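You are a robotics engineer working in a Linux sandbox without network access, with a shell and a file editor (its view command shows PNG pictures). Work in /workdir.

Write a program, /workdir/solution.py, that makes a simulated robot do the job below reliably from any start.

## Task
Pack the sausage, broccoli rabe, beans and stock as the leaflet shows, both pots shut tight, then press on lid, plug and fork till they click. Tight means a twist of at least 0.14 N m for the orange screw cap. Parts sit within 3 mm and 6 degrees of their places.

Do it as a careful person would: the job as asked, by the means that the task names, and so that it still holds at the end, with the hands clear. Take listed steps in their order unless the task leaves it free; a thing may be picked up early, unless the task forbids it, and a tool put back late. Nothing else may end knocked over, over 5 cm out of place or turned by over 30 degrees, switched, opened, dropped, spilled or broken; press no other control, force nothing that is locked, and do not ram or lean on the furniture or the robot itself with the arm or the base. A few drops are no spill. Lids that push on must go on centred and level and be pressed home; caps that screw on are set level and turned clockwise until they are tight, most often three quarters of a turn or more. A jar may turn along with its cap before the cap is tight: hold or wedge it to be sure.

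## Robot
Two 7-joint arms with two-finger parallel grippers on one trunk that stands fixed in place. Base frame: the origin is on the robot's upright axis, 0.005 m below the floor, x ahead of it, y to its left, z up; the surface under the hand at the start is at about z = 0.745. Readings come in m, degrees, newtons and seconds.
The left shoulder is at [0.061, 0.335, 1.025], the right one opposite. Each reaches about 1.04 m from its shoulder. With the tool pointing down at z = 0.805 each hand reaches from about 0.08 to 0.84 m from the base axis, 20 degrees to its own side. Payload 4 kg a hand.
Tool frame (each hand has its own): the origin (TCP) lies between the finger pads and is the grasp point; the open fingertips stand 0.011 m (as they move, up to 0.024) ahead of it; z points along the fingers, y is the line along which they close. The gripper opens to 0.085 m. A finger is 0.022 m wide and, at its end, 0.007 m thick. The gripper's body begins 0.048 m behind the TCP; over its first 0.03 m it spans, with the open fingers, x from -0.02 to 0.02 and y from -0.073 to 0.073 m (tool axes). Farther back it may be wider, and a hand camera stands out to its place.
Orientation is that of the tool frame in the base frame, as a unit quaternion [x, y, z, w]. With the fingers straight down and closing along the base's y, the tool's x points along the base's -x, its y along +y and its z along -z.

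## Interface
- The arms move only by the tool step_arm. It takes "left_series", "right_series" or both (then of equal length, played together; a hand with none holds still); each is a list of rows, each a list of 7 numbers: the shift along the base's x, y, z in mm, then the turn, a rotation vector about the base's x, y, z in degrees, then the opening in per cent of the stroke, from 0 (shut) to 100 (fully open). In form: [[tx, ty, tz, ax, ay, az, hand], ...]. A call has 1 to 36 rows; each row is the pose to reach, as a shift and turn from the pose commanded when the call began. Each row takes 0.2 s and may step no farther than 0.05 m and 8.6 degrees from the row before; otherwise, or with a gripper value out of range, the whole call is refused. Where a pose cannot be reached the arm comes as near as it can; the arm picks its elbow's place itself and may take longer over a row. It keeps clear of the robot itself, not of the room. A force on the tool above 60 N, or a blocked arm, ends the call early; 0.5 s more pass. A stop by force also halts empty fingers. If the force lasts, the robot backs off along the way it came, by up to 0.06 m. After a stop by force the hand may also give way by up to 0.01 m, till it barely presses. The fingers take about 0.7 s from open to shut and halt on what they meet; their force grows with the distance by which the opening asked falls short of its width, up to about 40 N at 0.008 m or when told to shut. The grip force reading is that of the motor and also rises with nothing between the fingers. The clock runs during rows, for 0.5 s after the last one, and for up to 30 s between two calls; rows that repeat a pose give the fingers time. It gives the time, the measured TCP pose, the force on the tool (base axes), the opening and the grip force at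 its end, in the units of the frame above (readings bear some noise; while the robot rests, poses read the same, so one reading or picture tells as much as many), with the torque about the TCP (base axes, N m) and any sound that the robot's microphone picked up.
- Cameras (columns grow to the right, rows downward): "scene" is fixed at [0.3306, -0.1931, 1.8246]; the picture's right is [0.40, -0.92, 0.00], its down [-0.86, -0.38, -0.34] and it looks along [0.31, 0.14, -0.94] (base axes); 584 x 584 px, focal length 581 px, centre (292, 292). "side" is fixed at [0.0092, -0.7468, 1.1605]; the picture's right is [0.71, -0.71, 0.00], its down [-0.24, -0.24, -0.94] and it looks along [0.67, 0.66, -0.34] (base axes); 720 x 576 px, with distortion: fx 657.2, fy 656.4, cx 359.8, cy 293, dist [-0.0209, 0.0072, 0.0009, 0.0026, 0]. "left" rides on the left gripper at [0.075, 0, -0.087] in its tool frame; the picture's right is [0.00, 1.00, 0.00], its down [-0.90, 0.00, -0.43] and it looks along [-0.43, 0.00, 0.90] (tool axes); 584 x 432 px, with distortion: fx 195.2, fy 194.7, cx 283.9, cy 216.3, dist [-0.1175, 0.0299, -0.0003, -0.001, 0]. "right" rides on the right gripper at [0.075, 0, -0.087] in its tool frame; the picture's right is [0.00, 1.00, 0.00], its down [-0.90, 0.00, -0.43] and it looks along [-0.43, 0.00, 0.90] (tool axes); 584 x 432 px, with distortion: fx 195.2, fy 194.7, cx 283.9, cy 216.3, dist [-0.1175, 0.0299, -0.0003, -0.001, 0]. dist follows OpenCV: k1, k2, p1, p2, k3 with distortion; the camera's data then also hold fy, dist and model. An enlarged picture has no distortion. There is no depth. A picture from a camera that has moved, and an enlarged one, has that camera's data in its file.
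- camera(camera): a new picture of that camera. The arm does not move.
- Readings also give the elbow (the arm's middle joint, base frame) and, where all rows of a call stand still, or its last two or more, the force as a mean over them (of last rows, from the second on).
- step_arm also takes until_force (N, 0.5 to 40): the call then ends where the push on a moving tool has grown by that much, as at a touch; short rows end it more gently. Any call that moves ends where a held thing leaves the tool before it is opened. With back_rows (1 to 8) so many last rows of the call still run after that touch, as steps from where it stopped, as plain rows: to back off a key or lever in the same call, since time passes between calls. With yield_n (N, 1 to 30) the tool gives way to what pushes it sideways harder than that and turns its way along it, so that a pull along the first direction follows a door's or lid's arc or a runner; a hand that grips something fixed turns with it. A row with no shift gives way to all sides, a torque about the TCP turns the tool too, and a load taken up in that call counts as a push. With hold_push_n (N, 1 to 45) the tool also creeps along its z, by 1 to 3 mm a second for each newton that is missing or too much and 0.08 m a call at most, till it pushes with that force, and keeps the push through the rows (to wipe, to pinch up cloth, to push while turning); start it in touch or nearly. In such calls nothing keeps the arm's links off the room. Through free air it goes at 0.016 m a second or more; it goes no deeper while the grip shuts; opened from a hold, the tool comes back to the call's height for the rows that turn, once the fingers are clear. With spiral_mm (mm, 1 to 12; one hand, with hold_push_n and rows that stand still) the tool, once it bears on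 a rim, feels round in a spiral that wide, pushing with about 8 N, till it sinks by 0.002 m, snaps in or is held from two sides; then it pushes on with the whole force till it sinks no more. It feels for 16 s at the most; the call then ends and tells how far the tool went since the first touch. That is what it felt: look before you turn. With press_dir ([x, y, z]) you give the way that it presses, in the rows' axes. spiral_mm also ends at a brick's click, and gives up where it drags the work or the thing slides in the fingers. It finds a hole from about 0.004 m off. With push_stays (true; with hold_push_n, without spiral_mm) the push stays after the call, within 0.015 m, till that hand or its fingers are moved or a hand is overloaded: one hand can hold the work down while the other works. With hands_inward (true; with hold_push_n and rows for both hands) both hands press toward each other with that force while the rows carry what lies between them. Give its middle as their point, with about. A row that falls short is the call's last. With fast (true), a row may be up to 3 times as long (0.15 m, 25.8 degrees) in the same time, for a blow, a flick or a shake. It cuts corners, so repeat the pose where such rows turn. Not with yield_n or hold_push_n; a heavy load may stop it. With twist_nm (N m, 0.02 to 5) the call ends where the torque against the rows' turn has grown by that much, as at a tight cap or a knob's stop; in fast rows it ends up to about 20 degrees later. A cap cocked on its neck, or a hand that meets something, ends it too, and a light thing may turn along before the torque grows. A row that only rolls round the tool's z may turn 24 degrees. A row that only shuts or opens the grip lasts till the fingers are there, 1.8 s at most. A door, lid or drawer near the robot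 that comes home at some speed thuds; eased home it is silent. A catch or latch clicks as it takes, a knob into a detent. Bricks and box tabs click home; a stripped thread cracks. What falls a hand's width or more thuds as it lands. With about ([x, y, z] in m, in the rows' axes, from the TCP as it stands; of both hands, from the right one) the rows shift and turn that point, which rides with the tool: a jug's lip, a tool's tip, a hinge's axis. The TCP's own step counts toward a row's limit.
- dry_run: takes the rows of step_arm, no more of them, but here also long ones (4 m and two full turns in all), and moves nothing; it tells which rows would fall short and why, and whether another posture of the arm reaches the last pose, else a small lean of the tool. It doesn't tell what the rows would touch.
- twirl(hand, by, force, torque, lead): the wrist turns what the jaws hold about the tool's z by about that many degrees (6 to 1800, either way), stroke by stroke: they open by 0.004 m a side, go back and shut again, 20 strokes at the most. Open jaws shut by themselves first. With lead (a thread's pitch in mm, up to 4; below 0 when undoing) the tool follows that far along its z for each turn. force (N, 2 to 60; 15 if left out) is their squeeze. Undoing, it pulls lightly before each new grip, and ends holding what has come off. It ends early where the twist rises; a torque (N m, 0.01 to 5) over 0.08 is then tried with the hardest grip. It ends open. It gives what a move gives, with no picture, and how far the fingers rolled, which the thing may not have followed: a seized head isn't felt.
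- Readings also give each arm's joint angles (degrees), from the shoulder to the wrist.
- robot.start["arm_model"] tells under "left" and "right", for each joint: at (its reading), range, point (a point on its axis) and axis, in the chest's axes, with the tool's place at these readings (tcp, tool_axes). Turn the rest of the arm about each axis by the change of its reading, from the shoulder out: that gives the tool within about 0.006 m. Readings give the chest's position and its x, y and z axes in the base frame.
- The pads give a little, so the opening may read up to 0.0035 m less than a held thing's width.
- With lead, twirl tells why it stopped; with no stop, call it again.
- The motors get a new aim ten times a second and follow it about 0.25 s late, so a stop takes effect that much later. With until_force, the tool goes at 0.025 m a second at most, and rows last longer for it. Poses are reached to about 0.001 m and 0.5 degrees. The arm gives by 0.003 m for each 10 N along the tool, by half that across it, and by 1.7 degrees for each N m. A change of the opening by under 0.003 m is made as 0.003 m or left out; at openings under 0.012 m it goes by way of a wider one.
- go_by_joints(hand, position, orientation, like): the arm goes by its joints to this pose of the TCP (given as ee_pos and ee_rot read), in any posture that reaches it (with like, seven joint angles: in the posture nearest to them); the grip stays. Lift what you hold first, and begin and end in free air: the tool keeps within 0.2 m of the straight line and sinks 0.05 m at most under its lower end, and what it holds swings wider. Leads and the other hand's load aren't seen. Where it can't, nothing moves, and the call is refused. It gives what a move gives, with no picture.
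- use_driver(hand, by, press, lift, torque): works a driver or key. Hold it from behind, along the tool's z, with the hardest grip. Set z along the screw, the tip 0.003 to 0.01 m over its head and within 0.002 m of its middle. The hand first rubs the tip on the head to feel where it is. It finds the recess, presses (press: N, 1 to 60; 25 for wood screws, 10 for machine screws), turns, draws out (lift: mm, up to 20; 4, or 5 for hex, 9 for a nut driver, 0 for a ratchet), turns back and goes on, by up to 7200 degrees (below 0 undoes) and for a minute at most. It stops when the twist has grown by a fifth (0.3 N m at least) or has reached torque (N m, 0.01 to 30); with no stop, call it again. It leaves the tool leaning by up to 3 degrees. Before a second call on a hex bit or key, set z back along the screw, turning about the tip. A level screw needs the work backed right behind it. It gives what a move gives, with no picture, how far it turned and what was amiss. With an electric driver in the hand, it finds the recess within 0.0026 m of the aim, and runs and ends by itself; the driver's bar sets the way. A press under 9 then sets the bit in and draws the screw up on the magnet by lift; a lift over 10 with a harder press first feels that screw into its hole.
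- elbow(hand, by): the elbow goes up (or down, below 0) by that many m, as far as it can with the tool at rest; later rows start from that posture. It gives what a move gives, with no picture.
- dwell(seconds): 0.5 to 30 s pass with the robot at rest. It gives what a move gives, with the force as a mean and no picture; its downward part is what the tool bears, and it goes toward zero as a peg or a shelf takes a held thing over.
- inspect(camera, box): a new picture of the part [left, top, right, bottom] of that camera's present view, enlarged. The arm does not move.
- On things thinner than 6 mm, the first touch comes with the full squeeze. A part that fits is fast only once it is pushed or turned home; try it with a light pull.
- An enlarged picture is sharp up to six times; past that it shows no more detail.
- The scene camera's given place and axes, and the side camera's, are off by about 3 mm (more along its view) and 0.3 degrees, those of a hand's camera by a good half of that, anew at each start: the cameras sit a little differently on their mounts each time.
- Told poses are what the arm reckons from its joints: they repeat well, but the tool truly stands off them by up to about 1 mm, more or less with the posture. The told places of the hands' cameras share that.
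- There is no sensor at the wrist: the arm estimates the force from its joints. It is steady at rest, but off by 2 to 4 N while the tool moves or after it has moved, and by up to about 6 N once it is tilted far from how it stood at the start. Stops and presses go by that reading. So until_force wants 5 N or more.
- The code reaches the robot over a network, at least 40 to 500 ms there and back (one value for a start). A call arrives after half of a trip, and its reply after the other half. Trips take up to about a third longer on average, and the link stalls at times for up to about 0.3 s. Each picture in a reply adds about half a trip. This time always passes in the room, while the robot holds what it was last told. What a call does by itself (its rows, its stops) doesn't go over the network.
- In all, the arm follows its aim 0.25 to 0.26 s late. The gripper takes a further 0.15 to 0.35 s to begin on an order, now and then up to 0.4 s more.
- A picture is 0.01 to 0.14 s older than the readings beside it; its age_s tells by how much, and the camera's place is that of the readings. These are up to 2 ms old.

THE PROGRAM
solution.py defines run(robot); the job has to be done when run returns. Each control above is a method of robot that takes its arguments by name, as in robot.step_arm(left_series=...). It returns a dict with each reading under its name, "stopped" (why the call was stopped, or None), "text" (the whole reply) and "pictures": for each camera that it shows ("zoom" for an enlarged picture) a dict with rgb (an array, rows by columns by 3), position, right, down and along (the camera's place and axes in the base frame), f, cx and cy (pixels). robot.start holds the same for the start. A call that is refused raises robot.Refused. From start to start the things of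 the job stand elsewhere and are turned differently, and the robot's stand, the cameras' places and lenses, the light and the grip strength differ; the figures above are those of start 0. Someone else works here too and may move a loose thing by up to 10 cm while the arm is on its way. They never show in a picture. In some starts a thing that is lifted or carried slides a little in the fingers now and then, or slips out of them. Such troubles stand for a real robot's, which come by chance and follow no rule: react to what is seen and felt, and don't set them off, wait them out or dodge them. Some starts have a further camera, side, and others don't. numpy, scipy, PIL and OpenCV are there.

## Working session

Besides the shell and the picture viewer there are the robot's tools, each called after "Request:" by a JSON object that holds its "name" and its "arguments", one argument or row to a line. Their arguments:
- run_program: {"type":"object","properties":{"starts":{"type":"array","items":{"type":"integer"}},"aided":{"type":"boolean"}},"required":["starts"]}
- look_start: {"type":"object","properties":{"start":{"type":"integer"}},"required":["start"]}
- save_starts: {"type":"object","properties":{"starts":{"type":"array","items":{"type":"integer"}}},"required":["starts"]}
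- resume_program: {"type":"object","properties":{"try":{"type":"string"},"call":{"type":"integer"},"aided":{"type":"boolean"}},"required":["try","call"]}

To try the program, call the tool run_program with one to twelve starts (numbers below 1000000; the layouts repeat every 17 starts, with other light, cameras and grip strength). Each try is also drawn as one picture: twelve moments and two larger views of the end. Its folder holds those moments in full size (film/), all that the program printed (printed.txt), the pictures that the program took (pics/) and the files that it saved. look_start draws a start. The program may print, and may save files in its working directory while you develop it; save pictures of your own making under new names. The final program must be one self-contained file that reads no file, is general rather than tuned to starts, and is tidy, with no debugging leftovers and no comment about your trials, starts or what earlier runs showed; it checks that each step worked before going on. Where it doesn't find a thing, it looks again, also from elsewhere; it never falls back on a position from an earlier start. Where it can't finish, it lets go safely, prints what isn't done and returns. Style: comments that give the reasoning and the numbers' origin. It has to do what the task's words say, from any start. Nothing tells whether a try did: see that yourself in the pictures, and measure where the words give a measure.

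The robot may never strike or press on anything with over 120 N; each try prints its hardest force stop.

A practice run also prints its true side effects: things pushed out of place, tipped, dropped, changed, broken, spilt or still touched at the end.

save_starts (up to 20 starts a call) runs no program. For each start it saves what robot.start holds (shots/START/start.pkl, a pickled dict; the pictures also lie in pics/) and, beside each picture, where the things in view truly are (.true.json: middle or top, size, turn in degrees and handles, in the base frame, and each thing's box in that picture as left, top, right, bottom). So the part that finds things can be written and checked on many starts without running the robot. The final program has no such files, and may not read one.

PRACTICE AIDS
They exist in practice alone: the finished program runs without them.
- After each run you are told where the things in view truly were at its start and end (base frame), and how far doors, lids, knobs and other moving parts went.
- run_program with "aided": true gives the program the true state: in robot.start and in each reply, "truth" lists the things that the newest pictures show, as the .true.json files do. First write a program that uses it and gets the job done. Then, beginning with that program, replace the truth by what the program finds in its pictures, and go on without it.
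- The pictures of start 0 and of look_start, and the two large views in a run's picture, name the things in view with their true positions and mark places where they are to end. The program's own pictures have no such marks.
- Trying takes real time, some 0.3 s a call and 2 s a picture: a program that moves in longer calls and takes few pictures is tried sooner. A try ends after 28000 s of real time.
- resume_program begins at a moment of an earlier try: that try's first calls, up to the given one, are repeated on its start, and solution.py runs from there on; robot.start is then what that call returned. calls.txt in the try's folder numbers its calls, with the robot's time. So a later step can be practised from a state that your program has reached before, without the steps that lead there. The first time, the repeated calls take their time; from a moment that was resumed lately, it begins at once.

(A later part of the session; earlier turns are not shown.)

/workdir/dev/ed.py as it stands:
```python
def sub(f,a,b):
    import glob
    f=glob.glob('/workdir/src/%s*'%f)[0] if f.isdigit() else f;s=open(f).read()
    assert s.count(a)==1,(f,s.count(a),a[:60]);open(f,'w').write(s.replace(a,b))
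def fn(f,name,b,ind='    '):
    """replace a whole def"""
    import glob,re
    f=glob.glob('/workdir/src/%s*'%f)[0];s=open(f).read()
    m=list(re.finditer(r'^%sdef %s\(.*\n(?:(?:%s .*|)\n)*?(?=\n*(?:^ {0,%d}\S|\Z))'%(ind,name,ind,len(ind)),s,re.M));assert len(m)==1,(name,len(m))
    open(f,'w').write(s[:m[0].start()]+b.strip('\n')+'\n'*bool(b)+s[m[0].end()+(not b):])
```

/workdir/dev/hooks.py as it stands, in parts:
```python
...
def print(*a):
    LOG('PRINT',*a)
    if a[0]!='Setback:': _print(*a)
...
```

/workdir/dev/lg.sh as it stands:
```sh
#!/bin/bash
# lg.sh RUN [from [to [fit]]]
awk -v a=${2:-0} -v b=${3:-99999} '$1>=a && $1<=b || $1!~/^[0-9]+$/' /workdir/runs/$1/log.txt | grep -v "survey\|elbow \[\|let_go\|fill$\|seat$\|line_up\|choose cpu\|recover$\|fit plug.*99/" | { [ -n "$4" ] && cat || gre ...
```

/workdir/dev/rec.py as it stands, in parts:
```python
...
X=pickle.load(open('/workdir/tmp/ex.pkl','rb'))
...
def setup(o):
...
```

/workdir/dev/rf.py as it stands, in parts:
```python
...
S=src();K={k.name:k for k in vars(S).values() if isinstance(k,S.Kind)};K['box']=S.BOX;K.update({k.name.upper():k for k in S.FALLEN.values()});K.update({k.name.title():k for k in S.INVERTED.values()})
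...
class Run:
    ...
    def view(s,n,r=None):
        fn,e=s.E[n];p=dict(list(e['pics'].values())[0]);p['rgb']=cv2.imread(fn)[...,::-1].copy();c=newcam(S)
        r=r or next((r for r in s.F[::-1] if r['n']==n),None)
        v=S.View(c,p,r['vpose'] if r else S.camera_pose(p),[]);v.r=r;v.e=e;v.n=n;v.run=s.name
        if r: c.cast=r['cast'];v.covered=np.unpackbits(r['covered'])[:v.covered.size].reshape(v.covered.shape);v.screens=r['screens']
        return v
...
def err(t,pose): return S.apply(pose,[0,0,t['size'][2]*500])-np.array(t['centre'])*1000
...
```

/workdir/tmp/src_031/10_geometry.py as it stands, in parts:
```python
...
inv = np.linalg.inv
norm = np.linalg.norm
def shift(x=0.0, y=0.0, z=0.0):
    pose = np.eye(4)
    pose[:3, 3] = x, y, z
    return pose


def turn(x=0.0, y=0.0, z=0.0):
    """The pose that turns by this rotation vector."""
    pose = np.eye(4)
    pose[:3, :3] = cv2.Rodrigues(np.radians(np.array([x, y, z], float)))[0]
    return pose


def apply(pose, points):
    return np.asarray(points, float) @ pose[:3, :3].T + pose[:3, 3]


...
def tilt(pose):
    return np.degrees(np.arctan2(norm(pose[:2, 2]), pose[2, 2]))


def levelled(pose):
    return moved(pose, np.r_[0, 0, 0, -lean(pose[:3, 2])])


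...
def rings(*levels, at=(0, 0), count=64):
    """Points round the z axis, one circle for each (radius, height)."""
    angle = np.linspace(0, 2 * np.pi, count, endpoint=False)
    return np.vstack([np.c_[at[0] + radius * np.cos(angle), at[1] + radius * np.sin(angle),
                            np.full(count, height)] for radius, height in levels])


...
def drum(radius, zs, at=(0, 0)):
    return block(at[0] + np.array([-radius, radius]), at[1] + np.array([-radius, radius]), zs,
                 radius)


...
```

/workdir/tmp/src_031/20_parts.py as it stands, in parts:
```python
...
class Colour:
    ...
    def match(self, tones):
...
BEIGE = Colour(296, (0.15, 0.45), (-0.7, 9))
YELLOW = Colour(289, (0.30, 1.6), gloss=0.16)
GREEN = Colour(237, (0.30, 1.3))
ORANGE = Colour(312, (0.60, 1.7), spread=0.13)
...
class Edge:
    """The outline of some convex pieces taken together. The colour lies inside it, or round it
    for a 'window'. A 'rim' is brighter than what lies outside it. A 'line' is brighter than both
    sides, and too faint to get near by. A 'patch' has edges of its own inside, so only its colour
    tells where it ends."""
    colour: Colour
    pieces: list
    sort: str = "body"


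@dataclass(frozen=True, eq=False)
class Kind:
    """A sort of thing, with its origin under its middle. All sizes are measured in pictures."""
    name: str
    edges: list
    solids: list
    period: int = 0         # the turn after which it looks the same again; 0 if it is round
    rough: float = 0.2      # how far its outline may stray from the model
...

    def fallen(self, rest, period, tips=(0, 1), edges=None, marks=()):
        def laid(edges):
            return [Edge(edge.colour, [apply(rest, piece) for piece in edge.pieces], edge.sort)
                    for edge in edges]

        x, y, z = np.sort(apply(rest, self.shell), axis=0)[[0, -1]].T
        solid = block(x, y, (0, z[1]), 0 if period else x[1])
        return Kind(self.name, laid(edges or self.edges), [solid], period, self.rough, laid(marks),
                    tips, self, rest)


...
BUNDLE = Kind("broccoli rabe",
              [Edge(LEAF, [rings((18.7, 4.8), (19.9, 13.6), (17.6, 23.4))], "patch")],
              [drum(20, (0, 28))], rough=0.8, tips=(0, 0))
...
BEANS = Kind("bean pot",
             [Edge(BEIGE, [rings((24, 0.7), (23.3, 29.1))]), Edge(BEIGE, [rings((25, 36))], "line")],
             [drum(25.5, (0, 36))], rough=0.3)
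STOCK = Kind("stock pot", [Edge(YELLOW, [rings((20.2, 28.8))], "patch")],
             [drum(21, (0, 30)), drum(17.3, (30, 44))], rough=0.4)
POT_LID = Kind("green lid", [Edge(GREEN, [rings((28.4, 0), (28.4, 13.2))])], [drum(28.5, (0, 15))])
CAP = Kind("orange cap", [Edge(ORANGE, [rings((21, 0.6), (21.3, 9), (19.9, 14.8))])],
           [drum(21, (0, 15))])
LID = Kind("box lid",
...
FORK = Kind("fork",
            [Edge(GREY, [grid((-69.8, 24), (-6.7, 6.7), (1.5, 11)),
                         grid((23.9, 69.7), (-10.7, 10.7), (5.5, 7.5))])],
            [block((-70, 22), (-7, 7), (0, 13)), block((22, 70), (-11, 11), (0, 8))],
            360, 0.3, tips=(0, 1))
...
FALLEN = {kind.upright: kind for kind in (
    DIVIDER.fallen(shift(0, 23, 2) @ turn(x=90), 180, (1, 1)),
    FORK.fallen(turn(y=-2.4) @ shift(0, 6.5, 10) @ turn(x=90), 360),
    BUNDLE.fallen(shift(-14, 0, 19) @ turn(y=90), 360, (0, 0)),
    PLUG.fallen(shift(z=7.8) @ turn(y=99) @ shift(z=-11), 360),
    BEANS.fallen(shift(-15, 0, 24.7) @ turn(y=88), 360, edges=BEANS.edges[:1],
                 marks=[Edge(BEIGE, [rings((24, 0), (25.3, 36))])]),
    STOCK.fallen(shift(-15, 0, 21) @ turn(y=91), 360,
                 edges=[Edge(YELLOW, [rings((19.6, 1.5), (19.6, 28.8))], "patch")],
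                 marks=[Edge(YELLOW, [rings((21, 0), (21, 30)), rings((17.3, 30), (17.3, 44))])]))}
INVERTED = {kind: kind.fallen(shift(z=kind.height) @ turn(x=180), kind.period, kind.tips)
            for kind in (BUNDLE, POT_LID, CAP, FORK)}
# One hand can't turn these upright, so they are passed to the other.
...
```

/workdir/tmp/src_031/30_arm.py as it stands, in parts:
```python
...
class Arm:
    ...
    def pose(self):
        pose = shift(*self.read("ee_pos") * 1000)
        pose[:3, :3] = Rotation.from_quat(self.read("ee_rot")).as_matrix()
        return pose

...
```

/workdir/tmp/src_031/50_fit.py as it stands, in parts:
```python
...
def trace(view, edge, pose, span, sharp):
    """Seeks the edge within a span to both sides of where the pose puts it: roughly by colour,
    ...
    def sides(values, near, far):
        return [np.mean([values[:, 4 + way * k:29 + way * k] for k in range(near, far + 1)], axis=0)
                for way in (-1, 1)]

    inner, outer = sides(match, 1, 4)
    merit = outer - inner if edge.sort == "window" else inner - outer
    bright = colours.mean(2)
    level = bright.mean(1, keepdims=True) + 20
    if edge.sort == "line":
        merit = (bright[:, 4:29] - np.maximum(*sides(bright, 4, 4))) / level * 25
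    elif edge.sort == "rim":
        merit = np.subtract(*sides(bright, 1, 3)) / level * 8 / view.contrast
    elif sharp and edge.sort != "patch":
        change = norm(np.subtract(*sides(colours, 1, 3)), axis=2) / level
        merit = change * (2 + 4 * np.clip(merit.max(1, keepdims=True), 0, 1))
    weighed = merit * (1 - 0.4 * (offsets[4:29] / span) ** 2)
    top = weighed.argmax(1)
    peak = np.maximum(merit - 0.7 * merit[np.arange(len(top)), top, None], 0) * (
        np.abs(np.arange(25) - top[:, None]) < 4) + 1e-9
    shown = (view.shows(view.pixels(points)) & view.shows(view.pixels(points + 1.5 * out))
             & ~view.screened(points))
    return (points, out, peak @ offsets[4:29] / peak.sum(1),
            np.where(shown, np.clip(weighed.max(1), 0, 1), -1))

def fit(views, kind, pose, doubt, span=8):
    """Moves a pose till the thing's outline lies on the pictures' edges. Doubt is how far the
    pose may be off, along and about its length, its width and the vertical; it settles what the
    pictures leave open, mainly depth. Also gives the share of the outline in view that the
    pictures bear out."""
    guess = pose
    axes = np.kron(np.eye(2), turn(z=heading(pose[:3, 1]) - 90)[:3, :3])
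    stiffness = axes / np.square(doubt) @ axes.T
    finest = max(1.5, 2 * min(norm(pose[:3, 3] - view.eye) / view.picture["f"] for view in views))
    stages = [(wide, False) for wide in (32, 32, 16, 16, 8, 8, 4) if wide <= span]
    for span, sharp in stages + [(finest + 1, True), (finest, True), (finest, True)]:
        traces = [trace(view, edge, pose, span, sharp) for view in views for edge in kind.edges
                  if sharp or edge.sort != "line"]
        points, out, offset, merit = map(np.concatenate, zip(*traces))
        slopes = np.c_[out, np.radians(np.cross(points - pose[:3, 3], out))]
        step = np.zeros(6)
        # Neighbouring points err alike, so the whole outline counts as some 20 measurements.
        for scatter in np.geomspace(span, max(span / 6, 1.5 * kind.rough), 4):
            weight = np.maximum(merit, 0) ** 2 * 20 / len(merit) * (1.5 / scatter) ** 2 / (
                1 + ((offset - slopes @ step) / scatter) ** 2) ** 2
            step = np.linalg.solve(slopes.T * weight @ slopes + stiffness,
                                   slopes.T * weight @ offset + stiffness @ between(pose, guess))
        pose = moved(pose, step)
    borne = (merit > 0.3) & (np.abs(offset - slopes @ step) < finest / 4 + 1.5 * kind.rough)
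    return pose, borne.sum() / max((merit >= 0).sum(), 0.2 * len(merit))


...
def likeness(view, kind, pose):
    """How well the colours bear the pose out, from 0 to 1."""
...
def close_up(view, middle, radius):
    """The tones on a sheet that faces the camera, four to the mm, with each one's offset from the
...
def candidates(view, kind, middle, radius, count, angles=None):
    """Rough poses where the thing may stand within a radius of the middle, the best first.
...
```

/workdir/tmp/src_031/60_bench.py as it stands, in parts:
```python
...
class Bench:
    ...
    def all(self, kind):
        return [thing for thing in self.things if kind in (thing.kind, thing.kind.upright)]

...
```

```bash
cd /workdir/dev && export OMP_NUM_THREADS=1; python - <<'E'
from ed import *
sub('20','''    sides, and too faint to get near by. A 'patch' has edges of its own inside, so only its colour
    tells where it ends."""''','''    sides, and a 'crease' is any change; these are too faint to get near by. A 'face' is a crease
    round a disc that shows only from the side from which its points run anticlockwise. A 'patch'
    has edges of its own inside, so only its colour tells where it ends."""''')
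sub('20','''POT_LID = Kind("green lid", [Edge(GREEN, [rings((28.4, 0), (28.4, 13.2))])], [drum(28.5, (0, 15))])
CAP = Kind("orange cap", [Edge(ORANGE, [rings((21, 0.6), (21.3, 9), (19.9, 14.8))])],
           [drum(21, (0, 15))])''','''# Their lids' outlines hardly change with a tilt; it shows in where the top or the hollow lies.
POT_LID = Kind("green lid",
               [Edge(GREEN, [rings((28.4, 0), (28.4, 13.2), (26.6, 15))]),
                Edge(GREEN, [rings((26.6, 15))], "face"),
                Edge(GREEN, [rings((25.6, 0))[::-1]], "face")],
               [drum(28.5, (0, 15))])
CAP = Kind("orange cap",
           [Edge(ORANGE, [rings((21, 0.6), (21.3, 9), (19.9, 14.8))]),
            Edge(ORANGE, [rings((19.8, 15))], "face"),
            Edge(ORANGE, [rings((17.8, 0))[::-1]], "face")],
           [drum(21, (0, 15))])''')
sub('20','''             [Edge(BEIGE, [rings((24, 0.7), (23.3, 29.1))]), Edge(BEIGE, [rings((25, 36))], "line")],''','''             [Edge(BEIGE, [rings((24, 0.7), (23.3, 29.1))]), Edge(BEIGE, [rings((25, 36))], "line")],''')
sub('20','''    BEANS.fallen(shift(-15, 0, 24.7) @ turn(y=88), 360, edges=BEANS.edges[:1],
                 marks=[Edge(BEIGE, [rings((24, 0), (25.3, 36))])]),
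    STOCK.fallen(shift(-15, 0, 21) @ turn(y=91), 360,
                 edges=[Edge(YELLOW, [rings((19.6, 1.5), (19.6, 28.8))], "patch")],
                 marks=[Edge(YELLOW, [rings((21, 0), (21, 30)), rings((17.3, 30), (17.3, 44))])]))}''','''    POT_LID.fallen(shift(-7.5, 0, 28.5) @ turn(y=90), 360),
    CAP.fallen(shift(-7.5, 0, 21) @ turn(y=90), 360),
    BEANS.fallen(shift(-15, 0, 24.7) @ turn(y=88), 360),
    STOCK.fallen(shift(-15, 0, 21) @ turn(y=91), 360, edges=WHOLE_STOCK))}''')
sub('20','''INVERTED = {kind: kind.fallen(shift(z=kind.height) @ turn(x=180), kind.period, kind.tips)
            for kind in (BUNDLE, POT_LID, CAP, FORK)}''','''INVERTED = {kind: kind.fallen(shift(z=kind.height) @ turn(x=180), kind.period, kind.tips,
                              WHOLE_STOCK * (kind is STOCK))
            for kind in (BUNDLE, BEANS, STOCK, POT_LID, CAP, FORK)}''')
sub('20','''# Their lids' outlines''','''WHOLE_STOCK = [Edge(YELLOW, [rings((20.4, 1), (20.4, 29))]),
               Edge(YELLOW, [rings((20.4, 1), (20.4, 29)), rings((17.3, 30), (17.3, 44))], "crease")]
# Their lids' outlines''')
sub('20','''    def fallen(self, rest, period, tips=(0, 1), edges=None, marks=()):
        def laid(edges):
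            return [Edge(edge.colour, [apply(rest, piece) for piece in edge.pieces], edge.sort)
                    for edge in edges]

''','''    def fallen(self, rest, period, tips=(0, 1), edges=None):
        laid = [Edge(edge.colour, [apply(rest, piece) for piece in edge.pieces], edge.sort)
                for edge in edges or self.edges]
''')
sub('20','''        return Kind(self.name, laid(edges or self.edges), [solid], period, self.rough, laid(marks),
                    tips, self, rest)''','''        return Kind(self.name, laid, [solid], period, self.rough, None, tips, self, rest)''')
sub('50','''    elif sharp and edge.sort != "patch":
        change = norm(np.subtract(*sides(colours, 1, 3)), axis=2) / level
        merit = change * (2 + 4 * np.clip(merit.max(1, keepdims=True), 0, 1))''','''    elif sharp and edge.sort != "patch":
        change = norm(np.subtract(*sides(colours, 1, 3)), axis=2) / level
        merit = change * (CREASE if edge.sort in FAINT else
                          2 + 4 * np.clip(merit.max(1, keepdims=True), 0, 1))''')
sub('50','''        traces = [trace(view, edge, pose, span, sharp) for view in views for edge in kind.edges
                  if sharp or edge.sort != "line"]''','''        traces = [trace(view, edge, pose, span, sharp) for view in views for edge in kind.edges
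                  if (sharp or edge.sort not in FAINT) and edge.faces(apply(inv(pose), view.eye))]''')
sub('20','''    sort: str = "body"
''','''    sort: str = "body"

    def faces(self, eye):
        a, b, c = self.pieces[0][:3]
        return self.sort != "face" or np.cross(b - a, c - b) @ (eye - a) > 0


FAINT = ("line", "crease", "face")
CREASE = 4
''')
E
cat > r2.py <<'E'
from rec import *
def sphere(step):
    for slope in range(0,181,step):
        n=max(int(360*np.sin(np.radians(slope))/step/1.2),1)
        for side in np.arange(n)*360/n: yield slope,side
def kindof(part,slope): return part if slope<50 else S.FALLEN[part] if slope<130 or part not in S.INVERTED else S.INVERTED[part]
def test(i):
    o=X[i];b,th,vs=setup(o);k=th.kind;T=o['T'];t0=time.time()
    roughs=[S.levelled(th.pose)]+[r for rise in(0,18,36,56) for r in S.candidates(vs[1],k,np.r_[th.pose[:2,3],b.level+rise],55,1)]
    F=[S.fit(vs,k,r,(20,20,20,.05,.05,.05),16)[0] for r in roughs];P=max(F,key=lambda P:sum(S.likeness(v,k,P) for v in vs));h=min(k.height/2,15);mid=S.apply(P,[0,0,h]);R=[]
    for slope,side in sphere(20):
        kk=kindof(k,slope);rest=kk.rest if kk.upright else np.eye(4)
        G=S.shift(*mid)@S.turn(z=side)@S.turn(y=slope)@S.shift(z=-h)@S.inv(rest)
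        Q,s=S.fit(vs,kk,G,(10,10,10,.05 if kk.period else 20,20,20),8);L=np.mean([S.likeness(v,kk,Q) for v in vs]);Q=Q@rest
        R.append((s,L,S.tilt(Q),S.norm(err(T,Q)) if T else 99,Q))
    R.sort(key=lambda r:-r[0]-r[1]);D=[]
    for r in R:
        if all(r[4][:3,2]@d[4][:3,2]<.99 for d in D): D.append(r)
    return '%3d %s t%-4s'%(i,k.name[:3],T and T['tilt'])+' | '.join('%.2f %.2f t%3.0f e%2.0f'%d[:4] for d in D[:3])+' %.0fs'%(time.time()-t0)
if __name__=='__main__':
    import multiprocessing as mp
    a=sys.argv[1].split(',');I=[i for i,o in enumerate(X) if any(o['name'].startswith(n) or n==str(i) for n in a)]
    for s in mp.Pool(2).imap(test,I): print(s)
E
python r2.py ora,gre
```

```text
 36 ora t11  0.90 0.88 t 13 e 1 | 0.75 0.87 t 25 e 0 | 0.71 0.87 t 30 e 1 3s
 44 gre t0   0.85 0.94 t  1 e 1 | 0.71 0.93 t 10 e 2 | 0.72 0.92 t  9 e 2 3s
 71 ora t180 0.90 0.62 t178 e 1 | 0.76 0.62 t 11 e 4 | 0.74 0.62 t 18 e 4 3s
 72 gre t180 0.90 0.98 t179 e 1 | 0.69 0.94 t162 e 1 | 0.69 0.92 t155 e 3 3s
 73 ora t180 0.88 0.61 t176 e 1 | 0.74 0.60 t 19 e 4 | 0.72 0.60 t 13 e 4 3s
 84 gre t163 1.00 0.93 t163 e 1 | 0.74 0.90 t161 e 2 | 0.73 0.91 t177 e 1 3s
 85 gre t162 1.00 0.93 t163 e 2 | 0.80 0.92 t173 e 0 | 0.79 0.91 t157 e 2 3s
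 91 ora t0   0.91 0.93 t  2 e 1 | 0.72 0.94 t 43 e 1 | 0.66 0.93 t 23 e 1 3s
 92 gre t180 0.93 0.98 t178 e 1 | 0.75 0.94 t159 e 2 | 0.71 0.94 t159 e 2 3s
 93 gre tNone0.92 0.98 t173 e99 | 0.89 0.98 t177 e99 | 0.75 0.94 t160 e99 3s
 94 ora t180 0.88 0.52 t177 e 1 | 0.76 0.52 t 15 e 4 | 0.73 0.52 t 27 e 4 3s
 97 gre t0   0.93 0.98 t  1 e 2 | 0.73 0.96 t 13 e 3 | 0.68 0.96 t 18 e 3 3s
106 gre t0   0.83 0.93 t  2 e 2 | 0.69 0.92 t 11 e 3 | 0.62 0.93 t170 e 1 3s
117 ora t0   0.91 0.95 t  3 e 1 | 0.71 0.94 t 42 e 1 | 0.65 0.95 t 20 e 1 3s
252 ora t27  0.97 0.38 t 28 e 1 | 0.77 0.39 t 26 e 1 | 0.76 0.38 t 20 e 1 3s
253 ora t102 0.81 0.70 t103 e 3 | 0.75 0.69 t 78 e 2 | 0.54 0.57 t112 e 7 3s
254 ora t102 0.86 0.70 t103 e 1 | 0.84 0.67 t 78 e 2 | 0.55 0.60 t 83 e 3 3s
255 ora t102 0.85 0.69 t104 e 2 | 0.78 0.68 t 77 e 1 | 0.44 0.54 t 71 e 2 3s
256 ora t102 0.80 0.70 t105 e 2 | 0.72 0.70 t 78 e 1 | 0.61 0.54 t 56 e 1 3s
257 ora t101 0.86 0.65 t103 e 2 | 0.65 0.66 t 79 e 2 | 0.47 0.58 t 69 e 4 3s
264 ora t0   0.91 0.94 t  2 e 2 | 0.70 0.94 t 43 e 2 | 0.66 0.94 t 25 e 1 3s
265 gre t180 0.91 0.96 t178 e 1 | 0.74 0.92 t159 e 3 | 0.65 0.94 t155 e 2 3s
270 gre t0   0.91 0.97 t  1 e 2 | 0.76 0.96 t 18 e 3 | 0.73 0.96 t 14 e 2 3s
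271 ora t3   0.94 0.94 t  3 e 1 | 0.79 0.93 t 13 e 0 | 0.78 0.93 t  9 e 1 3s
278 gre t23  0.74 0.97 t 23 e 1 | 0.64 0.94 t 13 e 1 | 0.58 0.94 t 21 e 2 3s
279 gre t20  0.68 0.96 t 19 e 1 | 0.57 0.95 t 19 e 1 | 0.56 0.95 t 18 e 2 3s
280 gre t57  0.91 0.94 t 57 e 1 | 0.66 0.94 t123 e 2 | 0.47 0.85 t 47 e 5 3s
282 gre t0   0.80 0.94 t  1 e 1 | 0.66 0.92 t 16 e 4 | 0.62 0.92 t 20 e 4 3s
294 ora t132 0.84 0.46 t133 e 1 | 0.82 0.44 t 50 e 2 | 0.67 0.43 t  8 e 3 3s
295 ora t135 0.81 0.48 t137 e 1 | 0.79 0.47 t 46 e 1 | 0.66 0.46 t 21 e 3 3s
296 ora t137 0.88 0.26 t138 e 1 | 0.78 0.24 t 45 e 2 | 0.67 0.25 t  9 e 3 3s
297 gre tNone0.94 0.97 t179 e99 | 0.87 0.96 t170 e99 | 0.65 0.90 t 12 e99 3s
298 ora tNone0.88 0.74 t154 e99 | 0.80 0.72 t 23 e99 | 0.76 0.73 t 34 e99 3s
299 ora tNone0.88 0.61 t165 e99 | 0.74 0.62 t  3 e99 | 0.71 0.61 t 22 e99 3s
300 ora tNone0.92 0.71 t162 e99 | 0.77 0.71 t175 e99 | 0.74 0.71 t 29 e99 3s
301 ora tNone0.80 0.32 t167 e99 | 0.78 0.32 t 19 e99 | 0.76 0.32 t 12 e99 3s
302 ora tNone0.79 0.34 t166 e99 | 0.78 0.34 t 20 e99 | 0.76 0.33 t161 e99 3s
303 ora tNone0.79 0.30 t168 e99 | 0.76 0.30 t 16 e99 | 0.74 0.29 t 13 e99 3s
313 gre t0   0.87 0.95 t  0 e 1 | 0.73 0.94 t 19 e 3 | 0.66 0.93 t 21 e 2 3s
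314 ora t0   0.91 0.94 t  2 e 1 | 0.71 0.91 t 43 e 0 | 0.68 0.93 t 24 e 1 3s
315 ora t28  0.81 0.21 t 27 e 1 | 0.77 0.21 t 14 e 2 | 0.75 0.20 t 15 e 2 3s
321 ora t126 0.48 0.35 t 74 e30 | 0.45 0.31 t 62 e30 | 0.40 0.36 t107 e30 3s
322 gre tNone0.92 0.97 t178 e99 | 0.76 0.97 t173 e99 | 0.76 0.94 t159 e99 3s
323 ora tNone0.48 0.36 t 76 e99 | 0.55 0.27 t 84 e99 | 0.41 0.39 t109 e99 3s
324 ora tNone0.48 0.36 t 74 e99 | 0.43 0.37 t106 e99 | 0.46 0.33 t 61 e99 3s
325 ora t0   0.88 0.93 t  2 e 1 | 0.70 0.93 t 42 e 1 | 0.66 0.93 t 40 e 1 3s
329 ora t0   0.92 0.94 t  2 e 1 | 0.71 0.94 t 43 e 1 | 0.67 0.94 t 24 e 1 3s
```

```bash
cd /workdir/dev && export OMP_NUM_THREADS=1; cat > a.py <<'E'
from rec import *
f=lambda t:np.c_[np.degrees(np.arctan2(t[:,1],t[:,0]))%360,S.norm(t[:,:2],axis=1),t[:,2]]
p=lambda x:' '.join('%6.2f'%y if abs(y)<9 else '%4.0f'%y for y in np.percentile(x,[10,50,90],axis=0).T.ravel())
for i,o in enumerate(X):
    if o['name'] in('orange cap','stock pot') and o['T'] and i not in(254,255,256,257,295):
        b,th,vs=setup(o);t=np.vstack([S.close_up(v,np.array(o['T']['centre'])*1000,12)[0].reshape(-1,3) for v in vs]);print(i,o['name'][:3],p(f(t)),'%.2f'%th.kind.edges[0].colour.match(t).mean())
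E
python a.py; python r2.py bea,sto,plu
```

```text
5 sto  289  293  300   0.33   0.61   0.80  -0.07   0.09   0.33 0.93
34 sto   63  287  295   0.02   0.47   0.97   0.17   0.32   0.56 0.65
36 ora  304  311  318   0.72   0.92   1.17  -0.40  -0.13  -0.03 0.92
43 sto  287  290  297   0.37   0.67   0.89   0.15   0.29   0.44 0.97
56 sto  291  294  305   0.13   0.23   0.57  -0.07   0.26   0.57 0.58
59 sto  280  291  299   0.11   0.20   0.62   0.03   0.38   0.63 0.64
60 sto  257  291  295   0.10   0.19   0.62   0.09   0.43   0.69 0.58
68 sto  286  289  295   0.47   0.76   0.95   0.18   0.25   0.37 0.99
71 ora  320  323  326   0.63   0.69   0.75  -0.42  -0.24  -0.11 0.56
73 ora  320  323  326   0.62   0.68   0.74  -0.38  -0.23  -0.02 0.54
91 ora  313  317  318   0.70   0.75   0.84  -0.16  -0.02   0.02 1.00
94 ora  320  324  328   0.56   0.62   0.75  -0.39  -0.21  -0.05 0.45
117 ora  312  314  315   0.77   0.81   0.86  -0.04   0.00   0.06 1.00
250 sto  286  290  302   0.27   0.68   0.97  -0.06   0.17   0.47 0.95
252 ora  300  302  304   1.16   1.24   1.33  -0.34  -0.28  -0.24 0.46
253 ora  302  307  317   0.20   1.05   1.24  -1.24  -0.44   0.00 0.70
263 sto  287  292  299   0.32   0.61   0.83   0.11   0.36   0.53 0.97
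264 ora  316  317  318   0.71   0.74   0.77  -0.04   0.08   0.12 1.00
271 ora  312  314  318   0.72   0.79   0.87   0.03   0.11   0.21 1.00
290 sto  290  293  309   0.03   0.53   0.63   0.03   0.21   0.43 0.74
291 sto  285  292  294   0.36   0.56   0.63   0.19   0.32   0.55 0.97
294 ora  298  302  305   1.17   1.30   1.59  -0.94  -0.68  -0.32 0.43
296 ora  298  300  302   1.29   1.40   1.55  -0.80  -0.50  -0.30 0.19
314 ora  315  317  318   0.71   0.76   0.80  -0.12  -0.03   0.05 1.00
315 ora  299  299  301   1.26   1.32   1.38  -0.15  -0.08  -0.01 0.14
321 ora  298  300  303   1.34   1.50   1.60  -1.15  -1.00  -0.45 0.21
325 ora  316  317  318   0.73   0.76   0.78  -0.31  -0.15  -0.08 1.00
329 ora  312  316  318   0.70   0.76   0.88  -0.24  -0.11  -0.06 1.00
  5 sto t0   0.91 0.68 t178 e14 | 0.75 0.78 t  7 e 1 | 0.72 0.76 t  2 e 1 3s
  6 bea tNone0.28 0.43 t 92 e99 | 0.27 0.43 t 87 e99 | 0.23 0.40 t 78 e99 3s
  7 bea tNone0.29 0.45 t 94 e99 | 0.29 0.44 t 86 e99 | 0.16 0.47 t 97 e99 3s
 25 bea t0   0.72 0.90 t  5 e 1 | 0.70 0.90 t  5 e 2 | 0.40 0.91 t174 e 9 3s
 26 bea t0   0.80 0.92 t  1 e 1 | 0.60 0.88 t 10 e 2 | 0.53 0.90 t 14 e 2 3s
 34 sto t0   0.83 0.72 t  3 e 1 | 0.77 0.72 t  8 e 1 | 0.78 0.67 t173 e14 3s
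 35 bea t88  0.42 0.86 t 90 e 3 | 0.39 0.86 t 91 e 5 | 0.42 0.81 t 79 e 5 3s
 43 sto t0   0.85 0.90 t  1 e 1 | 0.79 0.82 t178 e13 | 0.76 0.82 t173 e14 3s
 47 plu t99  0.79 0.87 t 94 e 1 | 0.66 0.85 t109 e 2 | 0.65 0.84 t 75 e 1 2s
 48 plu t99  0.80 0.88 t 95 e 1 | 0.68 0.85 t 75 e 1 | 0.65 0.86 t109 e 2 2s
 49 plu t99  0.81 0.88 t 93 e 1 | 0.68 0.87 t107 e 2 | 0.66 0.84 t 74 e 1 2s
 56 sto t90  0.80 0.59 t 92 e 1 | 0.62 0.59 t 88 e15 | 0.55 0.49 t 57 e 4 3s
 57 bea t0   0.83 0.92 t  1 e 1 | 0.68 0.87 t  7 e 2 | 0.57 0.85 t 16 e 3 3s
 58 bea t0   0.84 0.92 t  1 e 1 | 0.67 0.87 t  8 e 2 | 0.58 0.91 t 13 e 2 3s
 59 sto t90  0.73 0.74 t 93 e 4 | 0.69 0.74 t 87 e14 | 0.47 0.58 t 40 e 4 3s
 60 sto t90  0.82 0.71 t 92 e 3 | 0.72 0.72 t 90 e13 | 0.59 0.67 t 77 e 4 3s
 68 sto t0   0.83 0.92 t  2 e 1 | 0.80 0.86 t174 e14 | 0.79 0.86 t173 e14 3s
 69 bea t0   0.80 0.92 t  1 e 1 | 0.52 0.89 t 19 e 3 | 0.45 0.93 t174 e 8 3s
 70 bea t0   0.80 0.92 t  2 e 1 | 0.54 0.90 t 14 e 2 | 0.44 0.92 t175 e 8 3s
 83 bea t0   0.79 0.91 t  4 e 1 | 0.70 0.91 t  5 e 1 | 0.51 0.88 t 17 e 2 3s
 86 plu t29  0.99 0.95 t 29 e 1 | 0.77 0.85 t179 e 8 | 0.78 0.84 t166 e 7 2s
110 plu t98  0.86 0.89 t 95 e 2 | 0.73 0.86 t 77 e 2 | 0.68 0.87 t110 e 2 2s
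250 sto t0   0.89 0.81 t177 e14 | 0.80 0.89 t  1 e 1 | 0.77 0.86 t 20 e 1 3s
251 bea t0   0.82 0.83 t  1 e 1 | 0.44 0.83 t174 e 8 | 0.42 0.82 t174 e 7 3s
263 sto t0   0.85 0.90 t  5 e 2 | 0.89 0.80 t178 e15 | 0.79 0.80 t171 e14 3s
276 bea t0   0.85 0.91 t  1 e 1 | 0.57 0.90 t 11 e 2 | 0.46 0.91 t169 e 8 3s
277 bea t0   0.83 0.89 t  1 e 1 | 0.59 0.85 t 13 e 3 | 0.45 0.89 t176 e 9 3s
290 sto t92  0.77 0.83 t 96 e 2 | 0.67 0.83 t 82 e16 | 0.59 0.80 t 85 e 2 3s
291 sto t180 0.98 0.71 t  4 e14 | 0.93 0.69 t178 e 2 | 0.88 0.70 t  5 e15 3s
305 bea t146 0.58 0.85 t144 e 2 | 0.44 0.88 t 16 e 2 | 0.43 0.89 t160 e 5 3s
306 bea t142 0.53 0.84 t136 e 5 | 0.49 0.83 t 39 e 4 | 0.45 0.85 t 14 e 2 3s
307 bea t143 0.53 0.86 t141 e 3 | 0.47 0.89 t 20 e 3 | 0.43 0.90 t155 e 5 3s
308 bea tNone0.30 0.54 t 96 e99 | 0.30 0.53 t 84 e99 | 0.21 0.45 t 68 e99 3s
309 bea tNone0.26 0.49 t 82 e99 | 0.23 0.48 t 99 e99 | 0.15 0.38 t 73 e99 3s
310 bea tNone0.31 0.52 t 86 e99 | 0.31 0.53 t 94 e99 | 0.15 0.56 t 96 e99 3s
320 bea t14  0.72 0.80 t 14 e 2 | 0.56 0.78 t 11 e 3 | 0.45 0.80 t170 e 6 3s
```

```bash
cd /workdir/dev && export OMP_NUM_THREADS=1; ./lg.sh 031_start1 1180 1245 fit | cut -c1-200| tail -12; ./lg.sh 031_start1 1355 1390 fit | tail -8; grep -h "arm wa" ../runs/031_start1/log.txt | head -2 | cut -c1-400; cat > ho.py <<'E'
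from rf import *
a=sys.argv[1:]
for run,t0,t1 in zip(a[::3],a[1::3],a[2::3]):
    R=Run(run);print(run)
    for e in R.L:
        t=e['reading']['time_s']
        if float(t0)<=t<=float(t1) and e['name'] in('step_arm','elbow'):
            s='left' if 'left_series' in e['args'] or e['args'].get('hand')=='left' else 'right';r=e['reading']
            M=S.Rotation.from_quat(r[s+'_ee_rot']).as_matrix()
            print('%4.0f'%t,e['n'],e['name'][:2],s[0],np.int32(np.array(r[s+'_ee_pos'])*1000),'z',M[:,2],'x',M[:,0],np.int32(r[s+'_joint angles']),np.int32(r[s+'_wrist_force']),'%.0f'%(r[s+'_finger_gap']*1e3))
E
python ho.py 031_start1 1205 1240 031_start1 1364 1386
```

```text
 1206 fit green lid #627 1 span 8 sup 0.37 d [-1.5 2.9 0.6 0.4 0.2 0] err [-0.5 0.3 0.5] tilt 90/84
 1242 PRINT Setback: the other hand missed the green lid
 1243 fit Green Lid #645 1 span 8 sup 0.3 d [-0.1 0.1 0.1 0 0 0] err [0 -3.0 -0.9] tilt 90/85
 1243 fit Green Lid #645 1 span 16 sup 0.27 d [-1.3 0.3 0.1 -0.7 -1.3 1.3] err [-1.0 -2.7 -0.8] tilt 91/85
 1243 set_down
 1355 pick -> gap 57.2 F 22.8 cost 9.42 [-43.9 615.1 753.8 0 0 -0.2] drop 120.43
 1355 hand_over
 1384 #702 step_arm ['the right forearm leant on something up to 33 N' 'stopped in row 3 (right hand): the arm was blocked']
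 1384 PRINT Setback: the right arm was stopped: stopped in row 3 (right hand): the arm was blocked; the commanded pose is now the measured o
 1385 fit Green Lid #704 1 span 8 sup 1.0 d [0.8 -1.0 0 0.1 0.1 0.1] err [1.0 1.2 0.2] tilt 90/90
 1385 set_down
  206 PRINT Setback: the right arm was stopped: DROP 13
  641 PRINT Setback: the left arm was stopped: DROP 14
031_start1
1206 626 el l [519 148 905] z [ 0.  -0.9 -0.3] x [-0.  -0.3  0.9] [-20  51 -10 101 -64  71 149] [ 0 -1  0] 70
1209 628 st l [519  91 884] z [ 0.  -0.9 -0.3] x [-0.  -0.3  0.9] [-15  54 -13 103 -69  64 152] [0 0 0] 70
1211 629 st l [519  92 885] z [ 0.  -0.9 -0.3] x [ 0.  -0.3  0.9] [-15  54 -13 103 -69  65 152] [-2  0  0] 53
1212 630 st l [519  92 885] z [ 0.  -0.9 -0.3] x [ 0.  -0.3  0.9] [-15  54 -13 103 -69  65 152] [-2  0  0] 53
1214 631 st l [520  91 884] z [ 0.  -0.9 -0.3] x [-0.  -0.3  0.9] [-15  54 -13 102 -69  65 152] [-1  0  0] 61
1215 632 st l [519  92 884] z [-0.  -0.9 -0.3] x [ 0.  -0.3  0.9] [-15  54 -13 102 -69  65 152] [-3  0  0] 52
1217 633 st l [520  92 884] z [-0.  -0.9 -0.3] x [ 0.  -0.3  0.9] [-15  54 -13 102 -69  65 152] [0 0 0] 62
1218 634 st l [519  92 885] z [-0.  -0.9 -0.3] x [ 0.  -0.3  0.9] [-15  54 -13 102 -69  65 152] [-2  0  0] 50
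1220 635 st l [519  91 884] z [-0.  -0.9 -0.3] x [ 0.  -0.3  0.9] [-15  54 -13 102 -69  65 152] [ 0 -1  0] 61
1221 636 st l [518  92 884] z [-0.  -0.9 -0.3] x [ 0.  -0.3  0.9] [-15  54 -13 102 -68  65 152] [-3  0  0] 49
1223 637 st l [519  91 885] z [ 0.  -0.9 -0.3] x [ 0.  -0.3  0.9] [-15  54 -13 103 -69  65 152] [ 0 -1  0] 61
1224 638 st l [519  91 884] z [ 0.  -0.9 -0.3] x [ 0.  -0.3  0.9] [-15  54 -13 103 -69  65 152] [-1  0  0] 69
1226 639 st l [520 149 905] z [ 0.  -0.9 -0.3] x [ 0.  -0.3  0.9] [-20  51 -10 101 -64  71 149] [ 1 -2  0] 69
1232 640 st l [481 448 948] z [ 0.4 -0.5 -0.8] x [ 0.8 -0.2  0.5] [-29  25  16 108 -50  65  95] [ 1 -1  0] 69
1237 641 st l [280 638 994] z [ 0.1 -0.  -1. ] x [0.6 0.8 0. ] [-20  14  46 104 -15  65  21] [0 1 0] 69
1239 642 st l [250 650 999] z [ 0.  0. -1.] x [0.5 0.9 0. ] [-19  14  49 103 -12  67  13] [-1  0  0] 69
031_start1
1365 697 el l [519 104 880] z [-0. -1.  0.] x [ 1. -0. -0.] [-17  68 -11  97 -73  83  73] [ 0 -1  0] 57
1367 698 st r [ 250 -650 1000] z [ 0. -0. -1.] x [ 0.5 -0.9  0. ] [-13  16  58 103 -14  68  16] [-1  0  0] 69
1372 699 st r [ 450 -531  976] z [ 0.5  0.3 -0.8] x [ 0.8 -0.2  0.5] [-23  18  35 114 -56  60  81] [-2  0  0] 69
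1378 700 st r [ 567 -274  951] z [ 0.5  0.8 -0.3] x [0.4 0.1 0.9] [-24  44   7 114 -87  80 141] [-1  0  0] 69
1383 701 st r [519  15 916] z [0.  0.9 0.3] x [ 0.  -0.3  0.9] [ -3  78 -15  93 -90  94 171] [0 0 2] 69
1384 702 st r [519  15 890] z [-0.   0.9  0.3] x [ 0.  -0.3  0.9] [ -3  81 -14  90 -89  95 171] [ 2 -1  2] 69
1385 703 st l [519 104 880] z [-0. -1.  0.] x [ 1. -0. -0.] [-17  68 -11  97 -73  83  73] [ 0 -3  0] 57
```

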